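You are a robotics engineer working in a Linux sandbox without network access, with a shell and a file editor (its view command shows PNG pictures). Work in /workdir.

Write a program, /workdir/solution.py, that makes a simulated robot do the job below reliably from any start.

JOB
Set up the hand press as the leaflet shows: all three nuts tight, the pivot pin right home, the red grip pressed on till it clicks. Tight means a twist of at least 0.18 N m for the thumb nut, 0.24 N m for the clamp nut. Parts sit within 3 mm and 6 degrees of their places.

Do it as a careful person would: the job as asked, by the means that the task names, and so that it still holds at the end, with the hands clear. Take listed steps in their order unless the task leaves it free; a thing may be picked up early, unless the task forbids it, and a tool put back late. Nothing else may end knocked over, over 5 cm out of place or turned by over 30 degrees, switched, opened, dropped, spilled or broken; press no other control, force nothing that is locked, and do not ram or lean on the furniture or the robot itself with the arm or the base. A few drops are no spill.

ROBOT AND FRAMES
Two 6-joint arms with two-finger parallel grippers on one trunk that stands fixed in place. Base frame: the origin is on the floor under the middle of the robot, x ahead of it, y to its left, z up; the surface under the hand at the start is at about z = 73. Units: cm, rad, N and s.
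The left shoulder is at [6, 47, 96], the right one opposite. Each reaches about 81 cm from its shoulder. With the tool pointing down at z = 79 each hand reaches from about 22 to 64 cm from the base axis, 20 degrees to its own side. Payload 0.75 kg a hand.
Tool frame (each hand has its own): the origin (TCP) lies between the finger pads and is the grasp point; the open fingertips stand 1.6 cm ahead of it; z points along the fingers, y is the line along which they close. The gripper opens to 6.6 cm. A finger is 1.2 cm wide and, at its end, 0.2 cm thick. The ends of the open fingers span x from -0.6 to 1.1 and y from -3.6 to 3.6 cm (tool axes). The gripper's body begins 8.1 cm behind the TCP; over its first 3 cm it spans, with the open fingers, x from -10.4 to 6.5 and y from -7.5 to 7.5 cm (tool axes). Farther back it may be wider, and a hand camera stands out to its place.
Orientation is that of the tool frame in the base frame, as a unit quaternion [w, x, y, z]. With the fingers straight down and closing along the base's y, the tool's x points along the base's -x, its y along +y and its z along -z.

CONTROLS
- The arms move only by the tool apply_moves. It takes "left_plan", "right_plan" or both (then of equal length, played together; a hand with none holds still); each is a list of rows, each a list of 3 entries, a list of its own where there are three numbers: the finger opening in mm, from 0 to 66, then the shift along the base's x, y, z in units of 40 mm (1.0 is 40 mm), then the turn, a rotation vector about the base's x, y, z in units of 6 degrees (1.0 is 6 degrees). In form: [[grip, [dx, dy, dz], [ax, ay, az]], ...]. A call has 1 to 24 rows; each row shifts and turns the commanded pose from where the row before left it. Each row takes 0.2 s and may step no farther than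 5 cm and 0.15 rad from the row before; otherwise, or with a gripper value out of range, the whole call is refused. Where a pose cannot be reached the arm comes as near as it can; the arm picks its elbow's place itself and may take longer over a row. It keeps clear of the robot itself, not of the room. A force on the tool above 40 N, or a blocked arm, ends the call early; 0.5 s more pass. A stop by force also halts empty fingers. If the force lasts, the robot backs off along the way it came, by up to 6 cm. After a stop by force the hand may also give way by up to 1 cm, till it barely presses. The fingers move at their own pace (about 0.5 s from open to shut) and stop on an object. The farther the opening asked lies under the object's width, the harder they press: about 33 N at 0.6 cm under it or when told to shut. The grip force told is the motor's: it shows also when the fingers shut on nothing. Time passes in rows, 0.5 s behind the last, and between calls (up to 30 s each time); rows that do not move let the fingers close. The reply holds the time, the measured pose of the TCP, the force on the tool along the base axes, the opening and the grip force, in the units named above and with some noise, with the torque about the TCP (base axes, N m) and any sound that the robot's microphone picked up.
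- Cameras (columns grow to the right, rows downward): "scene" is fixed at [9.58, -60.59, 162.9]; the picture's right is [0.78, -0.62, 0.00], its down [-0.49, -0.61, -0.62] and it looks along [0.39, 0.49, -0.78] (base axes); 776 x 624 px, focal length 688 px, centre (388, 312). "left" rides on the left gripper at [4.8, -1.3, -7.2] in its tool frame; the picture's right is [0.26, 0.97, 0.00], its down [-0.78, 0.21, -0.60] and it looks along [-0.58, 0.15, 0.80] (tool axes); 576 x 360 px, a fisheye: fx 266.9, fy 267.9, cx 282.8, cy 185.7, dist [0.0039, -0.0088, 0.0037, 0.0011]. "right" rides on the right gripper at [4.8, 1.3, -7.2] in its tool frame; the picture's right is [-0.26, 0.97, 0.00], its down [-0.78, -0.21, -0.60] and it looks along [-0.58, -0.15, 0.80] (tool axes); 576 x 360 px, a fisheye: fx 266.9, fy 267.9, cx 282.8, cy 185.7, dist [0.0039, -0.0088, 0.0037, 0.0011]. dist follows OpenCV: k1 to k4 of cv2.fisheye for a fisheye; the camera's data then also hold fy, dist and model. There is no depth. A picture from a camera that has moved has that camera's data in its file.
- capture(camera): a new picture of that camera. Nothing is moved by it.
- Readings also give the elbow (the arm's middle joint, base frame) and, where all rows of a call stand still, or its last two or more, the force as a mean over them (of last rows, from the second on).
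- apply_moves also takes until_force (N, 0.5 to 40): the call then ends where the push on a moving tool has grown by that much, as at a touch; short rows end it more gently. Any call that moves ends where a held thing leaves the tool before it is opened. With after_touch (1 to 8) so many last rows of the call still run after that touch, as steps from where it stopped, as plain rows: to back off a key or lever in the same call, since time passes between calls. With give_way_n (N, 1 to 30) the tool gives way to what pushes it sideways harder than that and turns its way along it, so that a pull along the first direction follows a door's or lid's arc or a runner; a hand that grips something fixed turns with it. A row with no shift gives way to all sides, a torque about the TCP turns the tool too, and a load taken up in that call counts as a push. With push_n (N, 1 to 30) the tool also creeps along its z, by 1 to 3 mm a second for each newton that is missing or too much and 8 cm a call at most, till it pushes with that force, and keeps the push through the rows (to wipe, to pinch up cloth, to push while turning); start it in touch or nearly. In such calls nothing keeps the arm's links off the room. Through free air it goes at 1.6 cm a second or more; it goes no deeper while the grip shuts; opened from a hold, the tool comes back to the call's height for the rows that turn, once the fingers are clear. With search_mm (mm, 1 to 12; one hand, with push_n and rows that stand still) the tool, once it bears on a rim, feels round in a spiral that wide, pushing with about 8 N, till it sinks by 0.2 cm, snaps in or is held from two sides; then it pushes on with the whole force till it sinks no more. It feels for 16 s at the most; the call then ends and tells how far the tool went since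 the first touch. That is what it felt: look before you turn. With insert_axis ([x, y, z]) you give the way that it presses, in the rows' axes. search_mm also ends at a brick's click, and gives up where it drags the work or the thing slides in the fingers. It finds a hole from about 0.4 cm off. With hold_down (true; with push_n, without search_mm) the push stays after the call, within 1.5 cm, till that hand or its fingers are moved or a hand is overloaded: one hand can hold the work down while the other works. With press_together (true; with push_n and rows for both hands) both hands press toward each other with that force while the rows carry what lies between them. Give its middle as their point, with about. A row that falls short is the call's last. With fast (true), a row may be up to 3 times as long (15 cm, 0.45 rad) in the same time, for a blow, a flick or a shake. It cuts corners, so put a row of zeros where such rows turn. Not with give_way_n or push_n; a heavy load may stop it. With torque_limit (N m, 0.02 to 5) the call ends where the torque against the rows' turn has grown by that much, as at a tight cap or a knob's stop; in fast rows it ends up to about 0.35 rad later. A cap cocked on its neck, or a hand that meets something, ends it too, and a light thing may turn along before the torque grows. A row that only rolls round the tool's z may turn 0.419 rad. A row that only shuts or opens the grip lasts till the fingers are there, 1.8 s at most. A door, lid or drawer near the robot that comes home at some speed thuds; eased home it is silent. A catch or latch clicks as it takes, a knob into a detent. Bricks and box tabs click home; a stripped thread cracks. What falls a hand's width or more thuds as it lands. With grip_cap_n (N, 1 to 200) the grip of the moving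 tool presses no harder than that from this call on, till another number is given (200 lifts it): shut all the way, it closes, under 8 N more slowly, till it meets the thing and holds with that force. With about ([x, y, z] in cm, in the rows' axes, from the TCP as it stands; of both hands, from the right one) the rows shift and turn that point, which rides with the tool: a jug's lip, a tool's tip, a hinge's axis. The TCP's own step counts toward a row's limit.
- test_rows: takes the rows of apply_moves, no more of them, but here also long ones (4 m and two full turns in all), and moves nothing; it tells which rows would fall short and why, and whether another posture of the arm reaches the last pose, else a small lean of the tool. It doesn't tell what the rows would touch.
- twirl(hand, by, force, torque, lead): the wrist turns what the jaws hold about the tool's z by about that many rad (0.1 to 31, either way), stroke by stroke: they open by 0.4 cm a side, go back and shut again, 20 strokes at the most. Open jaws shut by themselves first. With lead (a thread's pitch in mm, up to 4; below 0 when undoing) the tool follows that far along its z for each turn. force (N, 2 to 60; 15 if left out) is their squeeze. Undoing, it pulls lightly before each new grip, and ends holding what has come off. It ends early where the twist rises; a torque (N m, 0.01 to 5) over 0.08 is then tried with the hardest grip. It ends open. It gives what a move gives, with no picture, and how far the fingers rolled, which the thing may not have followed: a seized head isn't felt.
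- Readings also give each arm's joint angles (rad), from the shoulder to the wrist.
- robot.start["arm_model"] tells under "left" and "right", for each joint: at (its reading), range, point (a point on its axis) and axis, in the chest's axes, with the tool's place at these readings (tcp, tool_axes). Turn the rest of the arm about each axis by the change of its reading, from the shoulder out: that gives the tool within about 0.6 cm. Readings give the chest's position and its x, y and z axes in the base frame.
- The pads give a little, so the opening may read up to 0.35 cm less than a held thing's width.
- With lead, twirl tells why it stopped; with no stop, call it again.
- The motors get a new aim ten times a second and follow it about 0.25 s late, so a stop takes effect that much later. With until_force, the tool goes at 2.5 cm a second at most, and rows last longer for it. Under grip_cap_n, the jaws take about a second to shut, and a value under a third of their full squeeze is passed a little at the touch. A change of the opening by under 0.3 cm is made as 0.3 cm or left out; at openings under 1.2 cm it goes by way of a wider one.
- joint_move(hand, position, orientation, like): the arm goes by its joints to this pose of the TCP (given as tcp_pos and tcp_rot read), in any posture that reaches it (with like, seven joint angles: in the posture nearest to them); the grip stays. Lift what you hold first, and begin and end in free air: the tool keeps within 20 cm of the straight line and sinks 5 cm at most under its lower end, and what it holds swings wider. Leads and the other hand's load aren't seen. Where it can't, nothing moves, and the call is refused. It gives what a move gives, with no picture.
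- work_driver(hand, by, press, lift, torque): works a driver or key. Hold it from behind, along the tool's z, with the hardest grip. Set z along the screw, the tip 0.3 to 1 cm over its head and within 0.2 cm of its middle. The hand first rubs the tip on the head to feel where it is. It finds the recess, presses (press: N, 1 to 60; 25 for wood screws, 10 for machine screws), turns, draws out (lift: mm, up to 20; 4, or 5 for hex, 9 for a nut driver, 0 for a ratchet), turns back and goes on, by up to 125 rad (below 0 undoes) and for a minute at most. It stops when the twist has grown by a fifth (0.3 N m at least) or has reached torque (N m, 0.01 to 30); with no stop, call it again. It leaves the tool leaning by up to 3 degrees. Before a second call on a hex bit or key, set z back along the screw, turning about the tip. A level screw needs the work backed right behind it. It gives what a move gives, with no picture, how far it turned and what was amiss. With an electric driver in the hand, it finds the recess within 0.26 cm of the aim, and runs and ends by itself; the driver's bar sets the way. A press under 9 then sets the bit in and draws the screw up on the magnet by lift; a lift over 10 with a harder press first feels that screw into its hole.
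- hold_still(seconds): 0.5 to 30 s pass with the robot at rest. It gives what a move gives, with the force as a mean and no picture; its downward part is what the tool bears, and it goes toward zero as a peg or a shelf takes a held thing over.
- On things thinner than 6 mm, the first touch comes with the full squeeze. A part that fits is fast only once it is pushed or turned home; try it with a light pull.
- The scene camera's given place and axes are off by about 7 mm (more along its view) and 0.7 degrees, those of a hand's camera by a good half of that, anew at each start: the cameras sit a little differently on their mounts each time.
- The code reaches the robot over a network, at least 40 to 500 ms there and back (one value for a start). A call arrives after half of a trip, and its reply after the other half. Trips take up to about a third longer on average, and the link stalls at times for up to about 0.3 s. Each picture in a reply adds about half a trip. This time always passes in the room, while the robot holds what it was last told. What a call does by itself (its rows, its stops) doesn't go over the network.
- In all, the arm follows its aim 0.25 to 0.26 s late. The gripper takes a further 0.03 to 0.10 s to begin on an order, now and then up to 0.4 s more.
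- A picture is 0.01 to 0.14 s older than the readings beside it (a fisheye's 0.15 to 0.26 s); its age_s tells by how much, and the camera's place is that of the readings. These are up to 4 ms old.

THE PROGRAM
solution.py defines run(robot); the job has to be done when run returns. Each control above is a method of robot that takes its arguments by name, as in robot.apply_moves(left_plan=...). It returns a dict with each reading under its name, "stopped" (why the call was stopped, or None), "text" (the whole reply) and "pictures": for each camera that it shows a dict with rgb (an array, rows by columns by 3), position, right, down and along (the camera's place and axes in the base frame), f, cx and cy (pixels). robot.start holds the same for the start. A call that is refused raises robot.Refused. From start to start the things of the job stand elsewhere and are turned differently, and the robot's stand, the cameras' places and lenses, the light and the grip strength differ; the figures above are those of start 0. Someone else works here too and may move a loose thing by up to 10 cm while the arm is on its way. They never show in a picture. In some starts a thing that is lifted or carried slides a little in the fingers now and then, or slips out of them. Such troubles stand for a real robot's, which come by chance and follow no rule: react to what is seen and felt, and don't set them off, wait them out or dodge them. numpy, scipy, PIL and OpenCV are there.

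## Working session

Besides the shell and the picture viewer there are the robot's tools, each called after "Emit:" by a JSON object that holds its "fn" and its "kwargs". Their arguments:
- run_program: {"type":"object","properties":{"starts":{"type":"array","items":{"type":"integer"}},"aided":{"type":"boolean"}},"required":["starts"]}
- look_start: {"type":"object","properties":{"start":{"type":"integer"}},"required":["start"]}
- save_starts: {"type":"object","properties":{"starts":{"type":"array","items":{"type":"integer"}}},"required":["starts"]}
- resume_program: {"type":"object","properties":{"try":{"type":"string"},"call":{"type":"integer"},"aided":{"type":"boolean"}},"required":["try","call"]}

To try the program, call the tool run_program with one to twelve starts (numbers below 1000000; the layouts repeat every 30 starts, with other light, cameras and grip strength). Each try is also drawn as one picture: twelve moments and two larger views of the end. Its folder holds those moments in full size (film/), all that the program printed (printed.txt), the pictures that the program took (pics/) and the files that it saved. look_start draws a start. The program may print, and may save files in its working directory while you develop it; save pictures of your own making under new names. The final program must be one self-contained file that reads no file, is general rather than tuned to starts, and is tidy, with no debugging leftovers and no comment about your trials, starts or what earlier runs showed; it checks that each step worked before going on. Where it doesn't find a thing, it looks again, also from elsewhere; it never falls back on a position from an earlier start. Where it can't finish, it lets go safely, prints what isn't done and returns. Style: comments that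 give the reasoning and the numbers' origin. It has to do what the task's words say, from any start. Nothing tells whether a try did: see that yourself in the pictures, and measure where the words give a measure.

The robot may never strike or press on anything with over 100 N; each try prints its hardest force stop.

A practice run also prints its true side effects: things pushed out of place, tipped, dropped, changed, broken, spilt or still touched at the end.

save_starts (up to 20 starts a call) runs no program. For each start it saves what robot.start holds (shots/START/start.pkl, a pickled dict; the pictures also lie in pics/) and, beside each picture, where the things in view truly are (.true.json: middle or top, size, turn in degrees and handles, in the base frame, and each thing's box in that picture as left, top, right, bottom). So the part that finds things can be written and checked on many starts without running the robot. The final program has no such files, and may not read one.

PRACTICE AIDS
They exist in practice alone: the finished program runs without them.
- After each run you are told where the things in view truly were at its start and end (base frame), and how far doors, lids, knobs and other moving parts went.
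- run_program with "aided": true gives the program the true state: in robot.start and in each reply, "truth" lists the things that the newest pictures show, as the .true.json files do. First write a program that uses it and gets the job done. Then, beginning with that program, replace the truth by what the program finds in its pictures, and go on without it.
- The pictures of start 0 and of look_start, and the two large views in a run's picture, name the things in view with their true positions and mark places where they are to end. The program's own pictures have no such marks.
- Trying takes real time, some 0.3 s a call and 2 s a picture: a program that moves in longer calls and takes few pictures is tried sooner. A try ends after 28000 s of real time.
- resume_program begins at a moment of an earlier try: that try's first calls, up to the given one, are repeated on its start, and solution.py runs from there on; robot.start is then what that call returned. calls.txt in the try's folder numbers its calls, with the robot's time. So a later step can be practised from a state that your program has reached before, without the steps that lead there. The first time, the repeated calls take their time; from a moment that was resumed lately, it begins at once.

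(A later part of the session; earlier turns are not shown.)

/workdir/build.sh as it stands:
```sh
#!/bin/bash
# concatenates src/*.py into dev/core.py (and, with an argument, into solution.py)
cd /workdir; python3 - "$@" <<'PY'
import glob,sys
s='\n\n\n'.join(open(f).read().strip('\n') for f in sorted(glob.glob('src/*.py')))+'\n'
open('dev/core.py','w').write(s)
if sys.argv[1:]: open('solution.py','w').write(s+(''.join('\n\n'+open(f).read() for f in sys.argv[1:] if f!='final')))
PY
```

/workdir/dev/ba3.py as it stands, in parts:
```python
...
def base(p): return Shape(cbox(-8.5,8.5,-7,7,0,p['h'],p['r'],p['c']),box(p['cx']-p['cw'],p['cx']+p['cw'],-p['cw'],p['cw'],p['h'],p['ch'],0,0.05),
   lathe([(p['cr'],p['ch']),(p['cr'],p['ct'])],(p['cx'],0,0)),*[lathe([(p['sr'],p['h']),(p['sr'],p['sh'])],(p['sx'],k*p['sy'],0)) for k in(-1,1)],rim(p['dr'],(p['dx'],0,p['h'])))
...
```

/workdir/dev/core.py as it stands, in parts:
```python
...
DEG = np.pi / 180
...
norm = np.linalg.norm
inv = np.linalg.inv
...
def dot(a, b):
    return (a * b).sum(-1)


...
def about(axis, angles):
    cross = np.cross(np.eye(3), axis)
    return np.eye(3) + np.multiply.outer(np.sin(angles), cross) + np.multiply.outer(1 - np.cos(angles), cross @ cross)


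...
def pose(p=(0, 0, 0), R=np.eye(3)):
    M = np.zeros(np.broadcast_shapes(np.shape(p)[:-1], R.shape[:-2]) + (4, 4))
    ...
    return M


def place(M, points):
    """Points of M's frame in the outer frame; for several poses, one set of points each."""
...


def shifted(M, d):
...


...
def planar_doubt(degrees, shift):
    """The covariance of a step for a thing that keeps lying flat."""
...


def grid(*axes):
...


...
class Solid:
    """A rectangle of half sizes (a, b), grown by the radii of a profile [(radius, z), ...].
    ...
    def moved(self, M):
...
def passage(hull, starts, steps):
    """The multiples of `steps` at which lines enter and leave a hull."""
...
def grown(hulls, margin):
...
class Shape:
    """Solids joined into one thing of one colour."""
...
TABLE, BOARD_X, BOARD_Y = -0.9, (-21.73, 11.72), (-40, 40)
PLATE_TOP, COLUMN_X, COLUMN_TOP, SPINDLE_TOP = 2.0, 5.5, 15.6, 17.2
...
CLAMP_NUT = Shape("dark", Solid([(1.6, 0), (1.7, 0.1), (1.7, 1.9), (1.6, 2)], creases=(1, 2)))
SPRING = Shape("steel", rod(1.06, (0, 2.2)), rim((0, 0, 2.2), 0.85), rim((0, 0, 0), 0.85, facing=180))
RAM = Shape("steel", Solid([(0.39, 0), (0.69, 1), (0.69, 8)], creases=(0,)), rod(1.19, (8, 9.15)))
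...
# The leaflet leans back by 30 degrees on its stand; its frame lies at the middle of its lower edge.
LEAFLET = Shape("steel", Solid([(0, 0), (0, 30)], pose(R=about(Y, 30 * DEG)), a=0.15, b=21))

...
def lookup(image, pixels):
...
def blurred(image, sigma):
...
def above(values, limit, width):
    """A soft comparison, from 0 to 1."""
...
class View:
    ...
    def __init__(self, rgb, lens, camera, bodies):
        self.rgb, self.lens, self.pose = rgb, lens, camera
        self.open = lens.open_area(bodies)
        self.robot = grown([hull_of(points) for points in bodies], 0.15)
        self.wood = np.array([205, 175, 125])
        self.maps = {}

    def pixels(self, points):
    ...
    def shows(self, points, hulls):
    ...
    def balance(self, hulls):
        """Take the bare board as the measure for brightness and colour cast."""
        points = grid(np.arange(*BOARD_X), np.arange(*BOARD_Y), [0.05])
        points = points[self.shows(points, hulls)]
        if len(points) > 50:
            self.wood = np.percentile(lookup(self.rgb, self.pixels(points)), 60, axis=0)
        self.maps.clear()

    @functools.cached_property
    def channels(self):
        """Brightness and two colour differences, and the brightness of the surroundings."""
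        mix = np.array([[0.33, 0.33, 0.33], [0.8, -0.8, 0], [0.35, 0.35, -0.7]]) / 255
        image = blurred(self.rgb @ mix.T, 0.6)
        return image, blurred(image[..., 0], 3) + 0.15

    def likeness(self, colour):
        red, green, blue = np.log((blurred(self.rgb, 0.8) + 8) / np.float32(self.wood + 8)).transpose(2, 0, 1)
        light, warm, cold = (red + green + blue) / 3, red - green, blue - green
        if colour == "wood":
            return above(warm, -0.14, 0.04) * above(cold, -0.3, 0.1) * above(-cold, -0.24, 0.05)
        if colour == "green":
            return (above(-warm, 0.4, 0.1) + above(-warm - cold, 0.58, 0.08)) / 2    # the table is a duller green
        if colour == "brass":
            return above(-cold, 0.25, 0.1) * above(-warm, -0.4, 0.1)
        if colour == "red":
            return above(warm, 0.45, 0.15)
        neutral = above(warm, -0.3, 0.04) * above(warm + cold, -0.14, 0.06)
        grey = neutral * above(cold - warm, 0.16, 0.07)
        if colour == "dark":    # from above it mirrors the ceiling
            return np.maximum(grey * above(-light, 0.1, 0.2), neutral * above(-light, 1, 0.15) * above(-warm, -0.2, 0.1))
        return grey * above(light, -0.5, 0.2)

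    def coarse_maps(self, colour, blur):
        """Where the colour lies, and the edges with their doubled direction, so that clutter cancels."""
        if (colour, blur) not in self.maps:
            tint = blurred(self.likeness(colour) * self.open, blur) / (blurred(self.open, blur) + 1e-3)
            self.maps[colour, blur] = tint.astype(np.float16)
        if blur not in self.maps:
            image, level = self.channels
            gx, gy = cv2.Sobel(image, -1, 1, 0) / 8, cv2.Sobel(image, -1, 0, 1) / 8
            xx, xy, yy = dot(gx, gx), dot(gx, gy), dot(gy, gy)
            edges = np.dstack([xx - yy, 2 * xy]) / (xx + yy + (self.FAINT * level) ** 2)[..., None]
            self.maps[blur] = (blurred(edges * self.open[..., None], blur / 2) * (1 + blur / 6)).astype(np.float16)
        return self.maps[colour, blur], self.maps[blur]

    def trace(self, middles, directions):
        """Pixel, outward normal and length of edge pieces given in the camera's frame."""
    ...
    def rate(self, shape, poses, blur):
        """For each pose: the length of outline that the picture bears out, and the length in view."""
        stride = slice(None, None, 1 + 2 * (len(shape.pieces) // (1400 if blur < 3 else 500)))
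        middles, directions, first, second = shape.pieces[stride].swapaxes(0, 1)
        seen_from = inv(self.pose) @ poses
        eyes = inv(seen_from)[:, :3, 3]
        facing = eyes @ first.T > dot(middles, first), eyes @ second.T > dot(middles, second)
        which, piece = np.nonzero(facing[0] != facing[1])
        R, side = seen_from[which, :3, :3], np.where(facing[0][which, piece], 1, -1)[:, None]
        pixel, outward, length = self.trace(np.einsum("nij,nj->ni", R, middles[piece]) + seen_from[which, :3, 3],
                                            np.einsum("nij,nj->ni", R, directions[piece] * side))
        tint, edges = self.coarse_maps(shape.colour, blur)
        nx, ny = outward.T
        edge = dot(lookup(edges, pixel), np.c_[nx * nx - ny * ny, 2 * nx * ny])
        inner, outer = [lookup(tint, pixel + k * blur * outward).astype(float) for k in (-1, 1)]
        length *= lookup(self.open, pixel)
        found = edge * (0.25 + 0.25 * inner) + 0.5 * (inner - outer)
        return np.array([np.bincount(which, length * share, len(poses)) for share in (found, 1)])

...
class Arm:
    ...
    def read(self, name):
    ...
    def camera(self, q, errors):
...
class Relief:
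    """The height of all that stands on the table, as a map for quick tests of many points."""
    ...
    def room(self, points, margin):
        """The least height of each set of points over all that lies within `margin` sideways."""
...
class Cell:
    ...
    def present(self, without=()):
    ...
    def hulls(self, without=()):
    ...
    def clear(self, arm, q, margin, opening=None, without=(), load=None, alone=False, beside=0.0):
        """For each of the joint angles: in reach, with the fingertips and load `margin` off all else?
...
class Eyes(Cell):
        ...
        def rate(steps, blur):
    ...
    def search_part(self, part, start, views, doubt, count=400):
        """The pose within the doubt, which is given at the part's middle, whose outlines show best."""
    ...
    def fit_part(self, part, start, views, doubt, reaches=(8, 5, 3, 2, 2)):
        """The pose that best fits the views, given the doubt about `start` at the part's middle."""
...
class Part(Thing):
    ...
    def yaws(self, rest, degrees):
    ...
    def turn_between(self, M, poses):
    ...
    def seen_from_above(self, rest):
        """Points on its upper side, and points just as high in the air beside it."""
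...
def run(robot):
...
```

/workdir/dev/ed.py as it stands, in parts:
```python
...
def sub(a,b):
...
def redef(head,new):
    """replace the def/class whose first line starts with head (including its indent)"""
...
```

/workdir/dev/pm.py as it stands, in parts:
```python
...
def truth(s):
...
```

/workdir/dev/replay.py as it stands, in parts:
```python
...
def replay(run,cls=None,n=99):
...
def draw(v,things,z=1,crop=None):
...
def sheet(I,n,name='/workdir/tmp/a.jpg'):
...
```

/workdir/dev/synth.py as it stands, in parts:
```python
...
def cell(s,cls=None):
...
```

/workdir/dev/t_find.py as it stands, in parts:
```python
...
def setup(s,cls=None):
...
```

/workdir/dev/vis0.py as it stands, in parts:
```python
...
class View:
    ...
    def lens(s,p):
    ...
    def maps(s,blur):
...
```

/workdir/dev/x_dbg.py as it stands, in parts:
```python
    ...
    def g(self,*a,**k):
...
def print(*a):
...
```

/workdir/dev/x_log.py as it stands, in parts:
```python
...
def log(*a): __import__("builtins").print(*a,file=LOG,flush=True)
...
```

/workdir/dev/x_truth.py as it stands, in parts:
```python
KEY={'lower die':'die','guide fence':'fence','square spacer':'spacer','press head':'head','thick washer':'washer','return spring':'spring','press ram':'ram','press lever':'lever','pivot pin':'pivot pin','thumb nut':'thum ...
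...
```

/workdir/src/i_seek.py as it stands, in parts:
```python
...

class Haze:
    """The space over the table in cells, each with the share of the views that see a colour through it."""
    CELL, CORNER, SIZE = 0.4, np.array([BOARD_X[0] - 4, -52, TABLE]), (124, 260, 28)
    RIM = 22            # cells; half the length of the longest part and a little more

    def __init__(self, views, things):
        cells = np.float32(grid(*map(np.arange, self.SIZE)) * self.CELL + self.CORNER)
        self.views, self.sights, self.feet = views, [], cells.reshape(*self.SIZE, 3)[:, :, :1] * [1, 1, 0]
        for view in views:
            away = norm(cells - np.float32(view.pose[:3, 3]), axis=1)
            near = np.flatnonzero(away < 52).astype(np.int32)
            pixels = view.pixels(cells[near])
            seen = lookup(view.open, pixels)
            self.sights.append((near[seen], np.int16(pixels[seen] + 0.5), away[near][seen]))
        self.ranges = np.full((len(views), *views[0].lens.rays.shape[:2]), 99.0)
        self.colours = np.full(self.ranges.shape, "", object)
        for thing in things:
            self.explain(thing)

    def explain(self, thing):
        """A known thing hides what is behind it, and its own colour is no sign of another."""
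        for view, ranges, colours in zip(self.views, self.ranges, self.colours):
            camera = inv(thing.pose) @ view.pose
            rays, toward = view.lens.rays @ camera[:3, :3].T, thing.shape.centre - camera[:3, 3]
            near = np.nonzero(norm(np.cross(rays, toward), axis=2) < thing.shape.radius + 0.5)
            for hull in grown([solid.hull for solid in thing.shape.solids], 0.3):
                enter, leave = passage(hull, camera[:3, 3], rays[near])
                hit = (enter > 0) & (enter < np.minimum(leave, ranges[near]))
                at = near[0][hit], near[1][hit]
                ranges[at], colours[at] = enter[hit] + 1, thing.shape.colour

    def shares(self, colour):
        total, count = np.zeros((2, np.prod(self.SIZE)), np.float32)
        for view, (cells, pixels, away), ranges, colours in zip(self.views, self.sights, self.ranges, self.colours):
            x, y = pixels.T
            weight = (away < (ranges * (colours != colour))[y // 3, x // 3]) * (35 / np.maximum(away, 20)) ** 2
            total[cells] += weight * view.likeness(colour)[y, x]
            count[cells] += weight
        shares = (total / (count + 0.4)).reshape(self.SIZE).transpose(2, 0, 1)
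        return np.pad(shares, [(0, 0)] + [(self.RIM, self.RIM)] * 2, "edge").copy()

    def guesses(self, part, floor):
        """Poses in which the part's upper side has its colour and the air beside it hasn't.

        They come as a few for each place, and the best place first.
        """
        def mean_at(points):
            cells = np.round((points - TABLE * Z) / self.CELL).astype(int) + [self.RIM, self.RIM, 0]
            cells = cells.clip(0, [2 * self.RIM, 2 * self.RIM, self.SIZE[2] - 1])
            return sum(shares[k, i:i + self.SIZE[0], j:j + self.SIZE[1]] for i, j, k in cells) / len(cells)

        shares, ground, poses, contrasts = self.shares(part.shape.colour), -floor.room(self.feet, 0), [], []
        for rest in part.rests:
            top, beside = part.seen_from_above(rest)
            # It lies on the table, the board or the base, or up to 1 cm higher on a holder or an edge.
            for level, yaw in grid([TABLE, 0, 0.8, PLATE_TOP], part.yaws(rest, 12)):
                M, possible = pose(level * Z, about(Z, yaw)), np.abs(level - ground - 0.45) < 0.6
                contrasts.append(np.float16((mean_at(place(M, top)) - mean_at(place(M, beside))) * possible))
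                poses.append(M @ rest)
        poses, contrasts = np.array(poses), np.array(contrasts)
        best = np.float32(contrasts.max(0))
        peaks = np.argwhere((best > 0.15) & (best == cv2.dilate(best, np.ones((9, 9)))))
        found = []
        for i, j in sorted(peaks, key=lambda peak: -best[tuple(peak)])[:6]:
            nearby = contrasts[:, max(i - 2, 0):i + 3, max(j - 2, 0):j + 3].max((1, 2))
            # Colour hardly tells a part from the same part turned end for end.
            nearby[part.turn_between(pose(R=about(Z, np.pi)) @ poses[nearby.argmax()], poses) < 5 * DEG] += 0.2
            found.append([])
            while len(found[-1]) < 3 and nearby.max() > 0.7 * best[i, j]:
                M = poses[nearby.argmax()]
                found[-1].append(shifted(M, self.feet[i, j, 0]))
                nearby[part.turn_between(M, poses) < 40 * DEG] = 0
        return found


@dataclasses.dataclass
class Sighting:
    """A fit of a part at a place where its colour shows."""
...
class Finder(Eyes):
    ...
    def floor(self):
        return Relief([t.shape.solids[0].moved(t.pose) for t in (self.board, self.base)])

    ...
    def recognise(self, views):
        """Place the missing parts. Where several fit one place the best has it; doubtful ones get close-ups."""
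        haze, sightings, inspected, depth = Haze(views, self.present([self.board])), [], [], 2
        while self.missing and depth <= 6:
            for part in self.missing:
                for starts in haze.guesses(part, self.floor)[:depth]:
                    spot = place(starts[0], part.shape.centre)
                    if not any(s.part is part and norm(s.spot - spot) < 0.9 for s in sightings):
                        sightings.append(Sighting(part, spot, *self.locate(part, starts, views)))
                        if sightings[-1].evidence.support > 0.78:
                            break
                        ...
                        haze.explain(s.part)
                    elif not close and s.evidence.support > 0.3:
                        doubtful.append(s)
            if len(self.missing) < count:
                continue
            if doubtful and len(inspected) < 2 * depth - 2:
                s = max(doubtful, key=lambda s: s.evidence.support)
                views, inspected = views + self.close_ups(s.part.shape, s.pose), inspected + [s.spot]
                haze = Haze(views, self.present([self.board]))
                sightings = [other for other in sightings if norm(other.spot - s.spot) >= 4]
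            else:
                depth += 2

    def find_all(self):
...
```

```bash
cd /workdir; cat /sys/fs/cgroup/memory.max 2>/dev/null; free -m; nproc; cat dev/mkviews.py dev/t_find.py dev/ed.py dev/synth.py; cp -r src bak/src_ctx8a
```

```text
               total        used        free      shared  buff/cache   available
Mem:            3987         334        3521          13         355        3652
Swap:              0           0           0
2
from replay import *
import io
SH={k:v for k,v in vars(core).items() if isinstance(v,Shape)}
for s in sys.argv[1:]:
    c,V=replay(f'012_start{s}')
    for v in V: v.maps={};v.__dict__.pop('channels',None)
    T={}
    for n,kw,o in calls(f'012_start{s}'):
        for t in o.get('truth') or []: T[t['name'],t['name']=='thumb nut' and round(t['centre'][1])]=t
    pickle.dump((V,c.base.pose,[(a.errors,a.covariance,a.sightings) for a in c.arms],list(T.values())),open(f'/workdir/tmp/v{s}.pkl','wb'))
    print(s,len(T),np.round([v.support for v in V],2))
from synth import *
def setup(s,cls=None):
    c,P=cell(s-30,cls or Finder);V,B,A,_=pickle.load(open(f'/workdir/tmp/v{s}.pkl','rb'));c.move(c.base,B)
    c.things=c.landmarks+[c.leaflet]+c.parts
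    for p in c.parts: p.pose=None
    for v in V: v.lens.rays=c.arms[0].lens.rays
    T={}
    for t in pm.truth(s-30):
        T.setdefault(KEY.get(t['name'],t['name']),[]).append(dict(t,p=np.array(t['centre'])-c.o))
    return c,P,V[2:],T
if __name__=='__main__':
  for s in map(int,sys.argv[1:]):
    c,P,V,T=setup(s);t0=time.process_time()
    V=[v for v in V if v.support>.55];c.find_press=lambda:0;c.survey=lambda a:V;CU=[];c.close_ups=lambda sh,M:CU.append(place(M,sh.centre).round().astype(int)[:2]) or []
    c.find_all();out=[]
    for p in c.parts:
        tt=T.get(p.name.replace('left ','').replace('right ',''))
        D=lambda M:min(norm(place(M,p.shape.centre)-t['p']) for t in tt) if tt else -1
        if p.pose is None or not 0<=D(p.pose)<.25: out.append('| %s %s '%(p.name,'MISSING' if p.pose is None else 'd%.1f %s tilt %.0f'%(D(p.pose),place(p.pose,p.shape.centre).round(1),angle(p.pose[:3,2],Z)/DEG)))
    print(s,'cpu %.1f'%(time.process_time()-t0),len(CU),*out)
    pickle.dump({t.name:t.pose for t in c.things},open(f'/workdir/tmp/f{s}.pkl','wb'))
import glob,re
def _find(text):
    F=[f for f in sorted(glob.glob('/workdir/src/*.py')) if text in open(f).read()]
    assert len(F)==1,(text[:60],F);s=open(F[0]).read();assert s.count(text)==1,('twice',text[:60]);return F[0],s
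def sub(a,b):
    f,s=_find(a);open(f,'w').write(s.replace(a,b))
def redef(head,new):
    """replace the def/class whose first line starts with head (including its indent)"""
    f,s=_find('\n'+head);i=s.index('\n'+head)+1;ind=len(head)-len(head.lstrip())
    m=re.compile(r'\n+ {0,%d}\S'%ind).search(s,i);j=m.start() if m else len(s.rstrip('\n'))
    if not new.strip(): i=len(s[:i].rstrip('\n'))
    open(f,'w').write(s[:i]+new.strip('\n')+s[j:])
from replay import *
import pm
exec(open('/workdir/dev/x_truth.py').read().split('def draw')[0])
import copy
_B=Thing('base',BASE,np.eye(4));_P=pickle.dumps((_B,list_parts(_B)))
def _lp(base):
    b,P=pickle.loads(_P)
    for p,q in zip(P,_Q):
        p.shape=q.shape
        if p.host is b: p.host=base
    return P
_Q=list_parts(_B);core.list_parts=_lp
def cell(s,cls=None):
    r=Fake();r.start=pickle.load(open(f'/workdir/shots/{s}/start.pkl','rb'));c=(cls or Hands)(r)
    T=pm.truth(s)
    B=[t for t in T if t['name']=='press base'] or [dict(name='press base',centre=np.add([t for t in T if t['name']=='press work board'][0]['centre'],[5,0,0]))]
    T=T+B;o=np.array([*B[0]['centre'][:2],73.9])
    for a in c.arms: a.guess=shifted(a.stand,-o);setq(a,a.parked)
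    P=from_truth(c,c.parts,T);c.ground=c.lay_out_room();c.o=o
    return c,P
def setq(a,q):
    M=a.stand@forward(q);a.readings[a.side+'_tcp_pos']=M[:3,3];a.readings[a.side+'_tcp_rot']=np.roll(Rotation.from_matrix(M[:3,:3]).as_quat(),1)
```

```bash
cd /workdir; cat > /tmp/e.py <<'E'
from ed import *
sub('''        self.wood = np.array([205, 175, 125])
        self.maps = {}
''','''        self.wood = np.array([205, 175, 125])
''')
sub('''        self.maps.clear()

    @functools.cached_property
    def channels(self):''','''        self.tint_map.cache_clear()

    @functools.lru_cache(4)
    def channels(self):''')
sub("image = blurred(self.rgb @ mix.T, 0.6)","image = blurred(cv2.transform(np.float32(self.rgb), mix), 0.6)")
redef('    def coarse_maps(','''
    @functools.lru_cache(30)
    def tint_map(self, colour, blur):
        return np.float16(blurred(self.likeness(colour) * self.open, blur) / (blurred(self.open, blur) + 1e-3))

    @functools.lru_cache(24)
    def edge_map(self, blur):
        """The edges with their direction doubled, so that clutter cancels in the blur."""
        image, level = self.channels()
        gx, gy = cv2.Sobel(image, -1, 1, 0, scale=1 / 8), cv2.Sobel(image, -1, 0, 1, scale=1 / 8)
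        xx, xy, yy = [cv2.transform(product, np.ones((1, 3))) for product in (gx * gx, gx * gy, gy * gy)]
        weight = self.open / (xx + yy + (self.FAINT * level) ** 2)
        return np.float16(blurred(cv2.merge([(xx - yy) * weight, 2 * xy * weight]), blur / 2) * (1 + blur / 6))
''')
sub("tint, edges = self.coarse_maps(shape.colour, blur)","tint, edges = self.tint_map(shape.colour, blur), self.edge_map(blur)")
sub('''        image, level = self.channels
        steps''','''        image, level = self.channels()
        steps''')
E
./py /tmp/e.py; ./build.sh; cat > /tmp/a.py <<'E'
from replay import *
t=time.time()
c,V=replay('040_start77',Finder,27)
print(time.time()-t,np.round([v.support for v in V],2))
pickle.dump((V,c.base.pose,[(a.errors,a.covariance,a.sightings) for a in c.arms],[]),open('/workdir/tmp/v47.pkl','wb'))
p=np.array([9.2,-36.2,1.1]);I=[]
for i,v in enumerate(V):
    if v.shows(p[None],[])[0]:
        print(i,round(norm(v.pose[:3,3]-p)),v.shows(p[None],c.hulls()),end='; ')
        I.append(draw(v,[],5,(p,300)))
sheet(I,5)
E
./py /tmp/a.py
```

```text
7.817611932754517 [0.8  0.83 0.8  0.81 0.76 0.79 0.81 0.73 0.71 0.79 0.82 0.82 0.88 0.84 0.86 0.81 0.8  0.83 0.85 0.82 0.81 0.85 0.88 0.78 0.75 0.81 0.78]
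1 49 [ True]; 8 56 [ True]; 9 69 [False]; 12 35 [ True]; 14 31 [ True]; 15 47 [ True]; 16 29 [ True]; 17 36 [ True]; 18 37 [ True]; 22 26 [ True]; 23 34 [ True]; 24 20 [ True]; 25 18 [ True]; 
```

View /workdir/tmp/a.jpg

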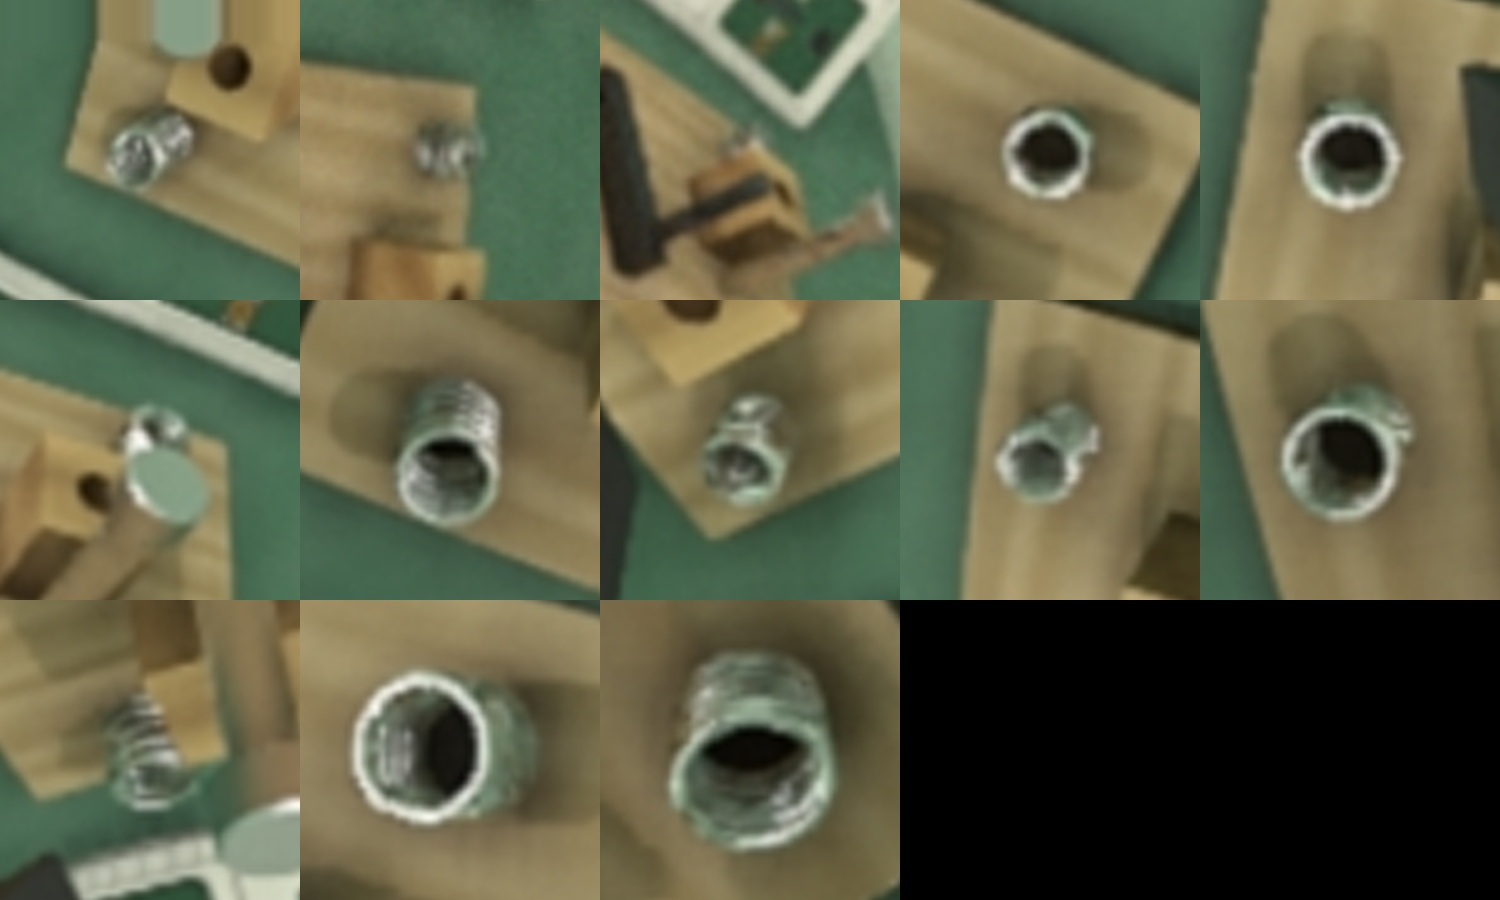

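```bash
cd /workdir; cat > /tmp/a.py <<'E'
from t_find import *
for s in range(30):
    c,P=cell(s);o=[]
    for t in pm.truth(s):
        k=KEY.get(t['name'],t['name'])
        if k in('spring','leaflet'): o+=[k[0],(np.array(t['centre'])-c.o).round(1).tolist()[:2+(k=='spring')],int(t['yaw']),int(t['tilt'])]
    print(s,c.o[:2].tolist(),*o)
E
./py /tmp/a.py; cat > /tmp/a.py <<'E'
from t_find import *
I=[]
for s in (35,41,58,40,52,55):
    c,P,V,T=setup(s)
    if 'spring' not in T: print(s,'none');continue
    p=T['spring'][0]['p'];V=sorted([v for v in V if v.shows(p[None],[])[0]],key=lambda v:norm(v.pose[:3,3]-p))[:4]
    I+=[draw(v,[],4,(p,360)) for v in V]
sheet(I,4)
E
./py /tmp/a.py
```

```text
0 [50.5, -7.5] s [11.6, -31.7, 1.1] 162 0 l [27.3, -25.5] -91 0
1 [50.5, 2.5] s [0.9, -30.4, 1.1] -166 0 l [26.6, -28.0] -92 0
2 [45.5, -7.5] s [7.1, -10.0, 1.1] 82 0
3 [55.5, -2.5] s [4.0, -11.2, 1.1] -15 0
4 [50.5, 2.5] s [8.7, -32.6, 1.1] 68 0
5 [50.5, 2.5] s [8.3, -10.1, 1.1] -73 0
6 [55.5, -2.5] s [9.2, -18.7, 1.1] 96 0
7 [45.5, -2.5] s [5.4, -36.6, 1.1] 100 0
8 [50.5, -7.5] s [13.9, 13.9, 0.2] 178 0
9 [50.5, 2.5] s [10.4, -11.6, 1.1] 174 0
10 [50.5, 2.5]
11 [50.5, 2.5] s [14.7, -16.7, 0.1] -83 90 l [25.6, -25.1] -89 0
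12 [55.5, 2.5] s [11.2, -17.7, 1.1] 176 0
13 [50.5, 2.5] s [9.2, -14.6, 1.1] -176 0
14 [50.5, 2.5] s [11.7, -35.2, 1.1] 30 0
15 [45.5, 2.5] s [13.7, -1.5, 0.1] 90 90 l [28.0, -26.3] -86 0
16 [55.5, -2.5] s [11.5, -38.7, 1.1] -38 0
17 [50.5, 2.5] s [9.2, -36.2, 1.1] -18 0
18 [50.5, 2.5] s [11.7, -15.1, 1.1] -126 0
19 [50.5, 2.5] s [14.8, 14.4, 0.2] -54 0
20 [50.5, -2.5] s [14.5, -31.4, 0.1] 88 90
21 [50.5, -2.5] s [2.7, -39.0, 1.1] 52 0 l [27.2, -29.4] -95 0
22 [55.5, -2.5]
23 [45.5, -2.5] s [11.5, -11.0, 1.1] -120 0
24 [50.5, 2.5] s [5.2, -28.6, 1.1] 111 0
25 [50.5, 2.5] l [23.9, -28.7] -87 0
26 [55.5, 2.5] s [1.3, 14.4, 1.1] -154 0
27 [50.5, -7.5] s [0.6, -38.8, 1.1] 111 0
28 [50.5, 2.5] s [13.3, -27.7, 0.2] -132 0
29 [50.5, -7.5] s [9.0, -18.2, 1.1] 26 0 l [29.2, -27.2] -77 0
40 none
52 none
55 none
```

View /workdir/tmp/a.jpg

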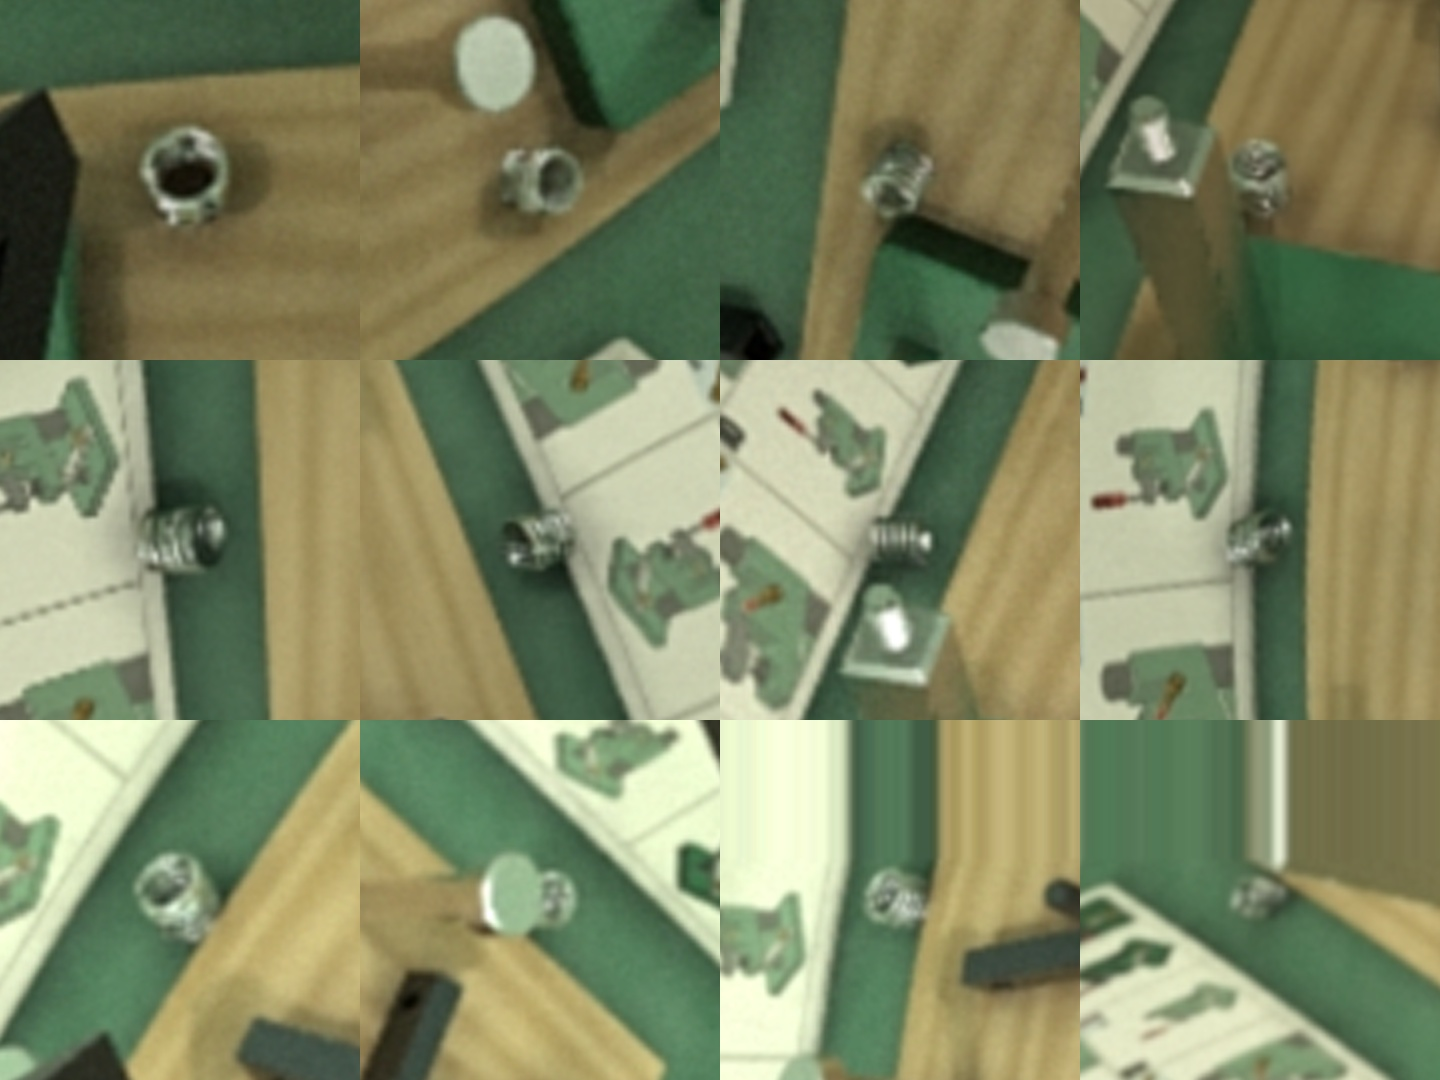

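```bash
cd /workdir; cat > /tmp/e.py <<'E'
from ed import *
redef('    def likeness(','''
    def likeness(self, colour):
        """For each pixel, from 0 to 1. The limits part the colours of the materials as close pictures show them."""
        red, green, blue = cv2.split(cv2.log((blurred(self.rgb, 0.8) + 8) / np.float32(self.wood + 8)))
        light, warm, cold = (red + green + blue) / 3, red - green, blue - green
        if colour == "wood":
            return above(warm, -0.14, 0.04) * above(cold, -0.3, 0.1) * above(-cold, -0.24, 0.05)
        if colour == "green":
            return (above(-warm, 0.4, 0.1) + above(-warm - cold, 0.58, 0.08)) / 2    # the table is a duller green
        if colour == "brass":
            return above(-cold, 0.25, 0.1) * above(-warm, -0.4, 0.1)
        if colour == "red":
            return above(warm, 0.45, 0.15)
        if colour == "glitter":     # wire mirrors all round it, in thin bright lines
            lines = cv2.morphologyEx(light, cv2.MORPH_TOPHAT, np.ones((9, 9), np.uint8))
            return above(blurred(lines, 3), 0.11, 0.04) * above(cold - warm, 0.1, 0.07)
        neutral = above(warm, -0.3, 0.04) * above(warm + cold, -0.14, 0.06)
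        grey = neutral * above(cold - warm, 0.16, 0.07)
        if colour == "dark":    # from above it mirrors the ceiling
            return np.maximum(grey * above(-light, 0.1, 0.2), neutral * above(-light, 1, 0.15) * above(-warm, -0.2, 0.1))
        return grey * above(light, -0.5, 0.2)
''')
sub('SPRING = Shape("steel"','SPRING = Shape("glitter"')
E
./py /tmp/e.py; ./build.sh; cat > /tmp/a.py <<'E'
from t_find import *
I=[]
for s in (35,41,58,47,52,55):
    c,P,V,T=setup(s)
    p={52:np.array([4.2,-36.8,1.1]),55:np.array([11.7,-1.2,1.1])}.get(s)
    if p is None: p=T['spring'][0]['p']
    V=sorted([v for v in V if v.shows(p[None],[])[0]],key=lambda v:norm(v.pose[:3,3]-p))[:3]
    for v in (V*3)[:3]:
        I.append(draw(v,[],2,(p,200)));v2=copy.copy(v);v2.rgb=np.uint8(np.dstack([v.likeness('glitter')*255]*3));I.append(draw(v2,[],2,(p,200)))
sheet(I,6)
E
./py /tmp/a.py
```

```text
(no output)
```

View /workdir/tmp/a.jpg

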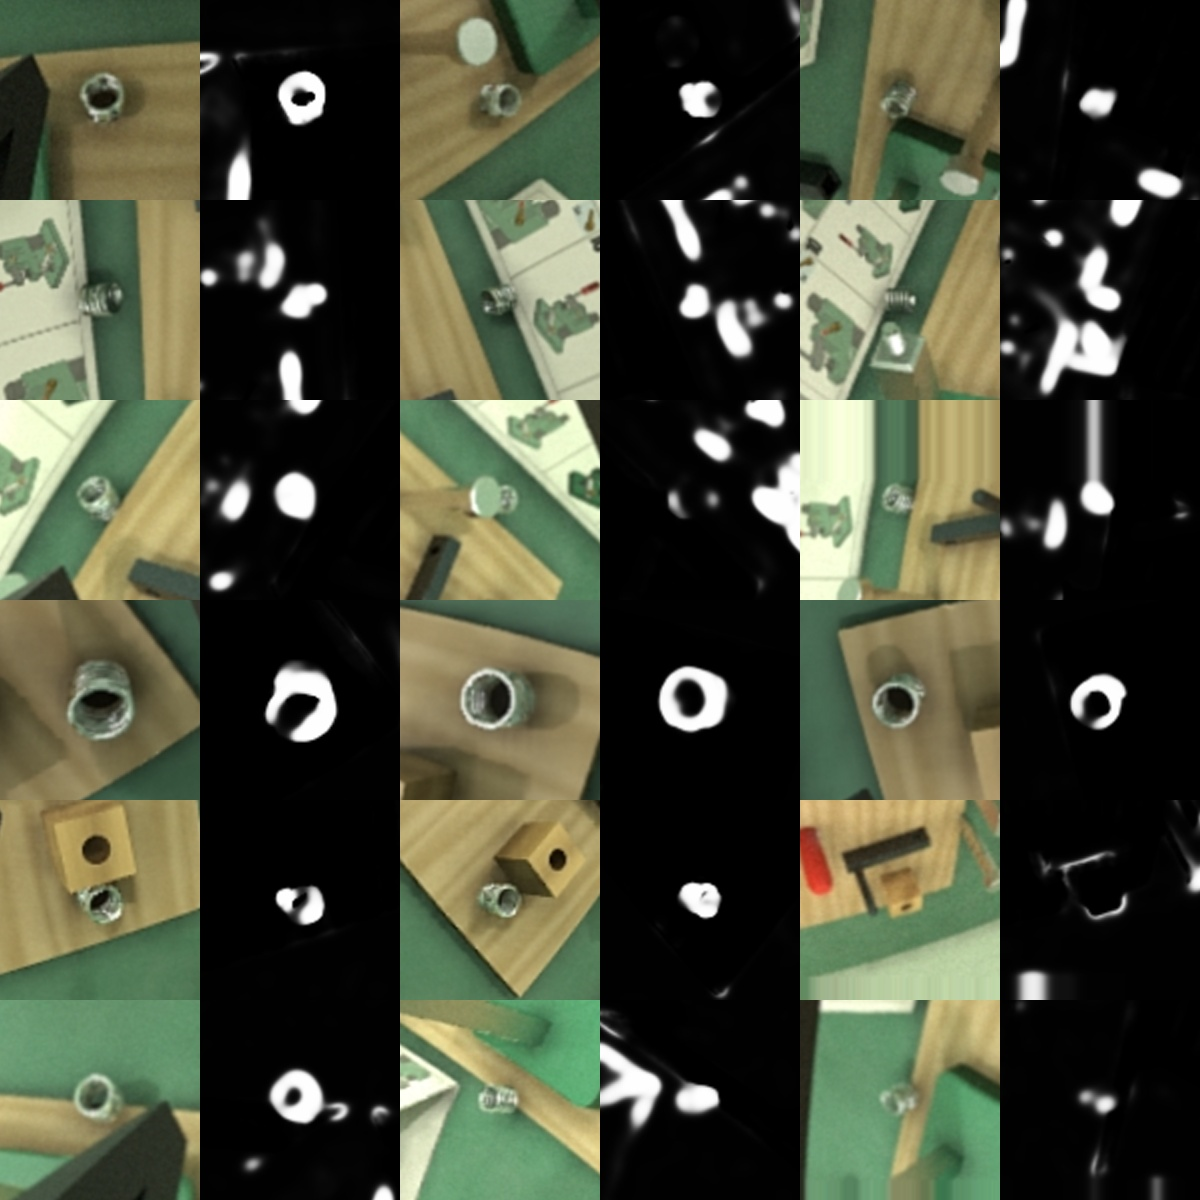

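```bash
cd /workdir; cat > /tmp/e.py <<'E'
from ed import *
sub('''            return above(blurred(lines, 3), 0.11, 0.04) * above(cold - warm, 0.1, 0.07)
''','''            wire = above(blurred(lines, 3), 0.1, 0.04) * above(cold - warm, 0.1, 0.07)
            return cv2.morphologyEx(wire, cv2.MORPH_CLOSE, np.ones((9, 9), np.uint8))
''')
E
./py /tmp/e.py; ./build.sh; cat > /tmp/a.py <<'E'
from t_find import *
R=Solid([(1.0,z) for z in np.linspace(0.1,2.1,7)]).pieces;R=R[np.abs(R[:,1,2])<1e-6]
def grain(v,M):
    eye=place(inv(M),v.pose[:3,3]);k=(dot(eye-R[:,:1],R[:,2:])>0).any(1);S=inv(v.pose)@M
    px,n,L=v.trace(place(S,R[k,0]),R[k,1]@S[:3,:3].T);nx,ny=n.T
    e=dot(lookup(v.edge_map(2),px),np.c_[nx*nx-ny*ny,2*nx*ny]);return np.array([e@L,L.sum()])
for s in (35,41,58,47,52,55,31,36,37,43,48,51):
    c,P,V,T=setup(s);sp=P['spring']
    p={52:np.array([4.2,-36.8,1.1]),55:np.array([11.7,-1.2,1.1])}.get(s)
    if p is None: p=T['spring'][0]['p']
    V=sorted([v for v in V if v.shows(p[None],c.hulls())[0]],key=lambda v:norm(v.pose[:3,3]-p))[:3]
    if not V: print(s,'none');continue
    o=[]
    for Rm in [np.eye(3)]+[about(Z,a*DEG)@about(Y,np.pi/2) for a in (0,30,60,90,120,150)]:
        M=pose(p,Rm)@pose(-SPRING.centre);d=planar_doubt(6,.3)
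        M,e=c.fit_part(sp,c.search_part(sp,M,V,d,120),V,d,(4,3,2,2))
        r=sum(v.rate(SPRING,M[None],2) for v in V)[:,0];g=sum(grain(v,M) for v in V)
        o.append([e.support,r[0]/r[1],g[0]/g[1],norm(place(M,SPRING.centre)-p)])
    o=np.array(o);print(s,[round(norm(v.pose[:3,3]-p)) for v in V],'up',o[0],'lying max',o[1:,:3].max(0),o[1:,:3].argmax(0)*30)
E
./py /tmp/a.py
```

```text
35 [28, 37, 41] up [0.64 0.51 0.4  0.19] lying max [0.56 0.38 0.25] [90  0  0]
41 [36, 42, 48] up [0.52 0.26 0.15 0.29] lying max [0.68 0.33 0.09] [30 30 90]
58 [35, 45, 49] up [0.7  0.41 0.31 0.09] lying max [0.57 0.37 0.26] [ 60 120 120]
47 [18, 20, 26] up [0.72 0.59 0.66 0.01] lying max [0.44 0.37 0.25] [120  60  90]
52 [31, 37] up [0.77 0.49 0.45 0.03] lying max [0.67 0.4  0.25] [120  30 120]
55 [29, 42, 43] up [0.72 0.48 0.28 0.06] lying max [0.58 0.37 0.24] [120 120   0]
31 [30, 40, 67] up [0.75 0.42 0.28 0.04] lying max [0.57 0.34 0.29] [60 30  0]
36 [30, 35, 36] up [0.73 0.52 0.41 0.08] lying max [0.6  0.46 0.25] [120  30  30]
37 [36, 46] up [0.63 0.22 0.39 0.03] lying max [0.53 0.21 0.19] [120  30   0]
43 [36, 37, 39] up [0.72 0.48 0.39 0.06] lying max [0.67 0.35 0.22] [ 60 150 150]
48 [32, 37, 42] up [0.72 0.54 0.36 0.08] lying max [0.56 0.41 0.29] [ 30 150   0]
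51 [33, 35] up [0.68 0.62 0.46 0.03] lying max [0.59 0.48 0.31] [120   0 120]
```

```bash
cd /workdir; cat > /tmp/e.py <<'E'
from ed import *
s=open('/workdir/src/i_seek.py').read()
i=s.index('class Haze');j=s.index('@dataclasses.dataclass\nclass Sighting')
s=s[:i]+'''class Haze:
    """The space over the table in cells, each with the share of the views that see a colour through it."""
    CELL, CORNER, SIZE = 0.4, np.array([BOARD_X[0] - 4, -52, TABLE]), (124, 260, 28)
    RIM = 22            # cells; half the length of the longest part and a little more

    def __init__(self, views, things, floor):
        self.cells = np.float32(grid(*map(np.arange, self.SIZE)) * self.CELL + self.CORNER)
        self.feet = self.cells.reshape(*self.SIZE, 3)[:, :, :1] * [1, 1, 0]
        self.ground, self.things, self.sights, self.known = -floor.room(self.feet, 0), things, [], {}
        for view in views:
            self.add(view)

    def add(self, view):
        away = norm(self.cells - np.float32(view.pose[:3, 3]), axis=1)
        near = np.int32(np.flatnonzero(away < 52))
        pixels = np.vstack([np.int16(view.pixels(cells) + 0.5) for cells in np.array_split(self.cells[near], 16)])
        seen, (rows, columns) = lookup(view.open, pixels), view.lens.rays.shape[:2]
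        self.sights.append(types.SimpleNamespace(
            view=view, cells=near[seen], away=np.uint8(away[near[seen]]), rays=np.uint16(pixels[seen] // 3 @ [1, columns]),
            ranges=np.full(rows * columns, 99, np.uint8), colours=np.full(rows * columns, "wood", object)))
        for thing in self.things:
            self.cover(self.sights[-1], thing)

    def explain(self, thing):
        self.things.append(thing)
        for sight in self.sights:
            self.cover(sight, thing)

    def cover(self, sight, thing):
        """A known thing hides what is behind it, and its own colour is no sign of another."""
        camera, self.known = inv(thing.pose) @ sight.view.pose, {}
        rays, toward = sight.view.lens.rays.reshape(-1, 3) @ camera[:3, :3].T, thing.shape.centre - camera[:3, 3]
        near = np.flatnonzero(toward @ toward - (rays @ toward) ** 2 < (thing.shape.radius + 0.5) ** 2)
        for hull in grown([solid.hull for solid in thing.shape.solids], 0.3):
            enter, leave = passage(hull, camera[:3, 3], rays[near])
            hit = (enter > 0) & (enter < np.minimum(leave, sight.ranges[near]))
            sight.ranges[near[hit]], sight.colours[near[hit]] = enter[hit] + 1, thing.shape.colour

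    def shares(self, colour):
        if colour not in self.known:
            total, count = np.zeros((2, np.prod(self.SIZE)), np.float32)
            for s in self.sights:
                # Any thing's edges may glitter, and the leaflet has all colours.
                telling = s.colours == "wood" if colour == "glitter" else (s.colours != colour) & (s.colours != "paper")
                weight = (s.away < (s.ranges * telling)[s.rays]) * (35 / np.float32(np.maximum(s.away, 20))) ** 2
                small = cv2.resize(s.view.likeness(colour), s.view.lens.rays.shape[1::-1], interpolation=cv2.INTER_AREA)
                total[s.cells] += weight * small.ravel()[s.rays]
                count[s.cells] += weight
            shares = (total / (count + 0.4)).reshape(self.SIZE).transpose(2, 0, 1)
            self.known[colour] = np.pad(shares, [(0, 0)] + [(self.RIM, self.RIM)] * 2, "edge").copy()
        return self.known[colour]

    def guesses(self, part):
        """Poses in which the part's upper side has its colour and the air beside it hasn't.

        They come as a few for each place, and the best place first.
        """
        def mean_at(points):
            cells = np.round((points - TABLE * Z) / self.CELL).astype(int) + [self.RIM, self.RIM, 0]
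            cells = cells.clip(0, [2 * self.RIM, 2 * self.RIM, self.SIZE[2] - 1])
            return sum(shares[k, i:i + self.SIZE[0], j:j + self.SIZE[1]] for i, j, k in cells) / len(cells)

        shares, poses, contrasts = self.shares(part.shape.colour), [], []
        for rest in part.rests:
            top, beside = part.seen_from_above(rest)
            # It lies on the table, the board or the base, or up to 1 cm higher on a holder or an edge.
            for level, yaw in grid([TABLE, 0, 0.8, PLATE_TOP], part.yaws(rest, 12)):
                M, possible = pose(level * Z, about(Z, yaw)), np.abs(level - self.ground - 0.45) < 0.6
                contrasts.append(np.int8(100 * (mean_at(place(M, top)) - mean_at(place(M, beside)))) * possible)
                poses.append(M @ rest)
        poses, contrasts = np.array(poses), np.array(contrasts)
        best = blurred(contrasts.max(0), 0.5)
        peaks = np.argwhere((best > 12) & (best == cv2.dilate(best, np.ones((9, 9)))))
        found = []
        for i, j in sorted(peaks, key=lambda peak: -best[tuple(peak)])[:6]:
            nearby = contrasts[:, max(i - 2, 0):i + 3, max(j - 2, 0):j + 3].max((1, 2)) / best[i, j]
            # Colour hardly tells a part from the same part turned end for end, and most stand upright.
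            nearby[part.turn_between(pose(R=about(Z, np.pi)) @ poses[nearby.argmax()], poses) < 5 * DEG] += 0.3
            nearby += 0.15 * poses[:, 2, 2]
            found.append([])
            while len(found[-1]) < 3 and nearby.max() > 0.7:
                M = poses[nearby.argmax()]
                found[-1].append(shifted(M, self.feet[i, j, 0]))
                nearby[part.turn_between(M, poses) < 40 * DEG] = 0
        return found


'''+s[j:]
open('/workdir/src/i_seek.py','w').write(s)
sub('haze, sightings, inspected, depth = Haze(views, self.present([self.board])), [], [], 2','haze, sightings, inspected, depth = Haze(views, self.present([self.board]), self.floor), [], [], 2')
sub('''                haze = Haze(views, self.present([self.board]))
''','''                for view in views[len(haze.sights):]:
                    haze.add(view)
''')
sub('LEAFLET = Shape("steel"','LEAFLET = Shape("paper"')
sub("return Relief([t.shape.solids[0].moved(t.pose) for t in (self.board, self.base)])","return Relief([t.shape.solids[0].moved(t.pose) for t in (self.board, self.base, self.leaflet) if t.pose is not None])")
E
./py /tmp/e.py; ./build.sh; cat > /tmp/a.py <<'E'
from t_find import *
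import cProfile,pstats,resource
c,P,V,T=setup(47);V=V[:18];c.find_press=lambda:0;c.survey=lambda a:V;c.close_ups=lambda sh,M:print('CU',place(M,sh.centre)) or []
print(resource.getrusage(0).ru_maxrss/1e3)
cProfile.run('c.find_all()','/tmp/p');pstats.Stats('/tmp/p').sort_stats('cumtime').print_stats('core',22)
print(resource.getrusage(0).ru_maxrss/1e3,[p.name for p in c.missing])
E
./py /tmp/a.py | cut -c1-110 | grep -v '^$'
```

```text
134.068Traceback (most recent call last):
  File "/tmp/a.py", line 5, in <module>
    cProfile.run('c.find_all()','/tmp/p');pstats.Stats('/tmp/p').sort_stats('cumtime').print_stats('core',22)
    ~~~~~~~~~~~~^^^^^^^^^^^^^^^^^^^^^^^^^
    return _pyprofile._Utils(Profile).run(statement, filename, sort)
           ~~~~~~~~~~~~~~~~~~~~~~~~~~~~~~^^^^^^^^^^^^^^^^^^^^^^^^^^^
    prof.run(statement)
    ~~~~~~~~^^^^^^^^^^^
    return self.runctx(cmd, dict, dict)
           ~~~~~~~~~~~^^^^^^^^^^^^^^^^^
    exec(cmd, globals, locals)
    ~~~~^^^^^^^^^^^^^^^^^^^^^^
  File "<string>", line 1, in <module>
  File "/workdir/dev/core.py", line 1478, in find_all
    self.recognise(views)
    ~~~~~~~~~~~~~~^^^^^^^
  File "/workdir/dev/core.py", line 1441, in recognise
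    for starts in haze.guesses(part, self.floor)[:depth]:
                  ~~~~~~~~~~~~^^^^^^^^^^^^^^^^^^
TypeError: Haze.guesses() takes 2 positional arguments but 3 were given
```

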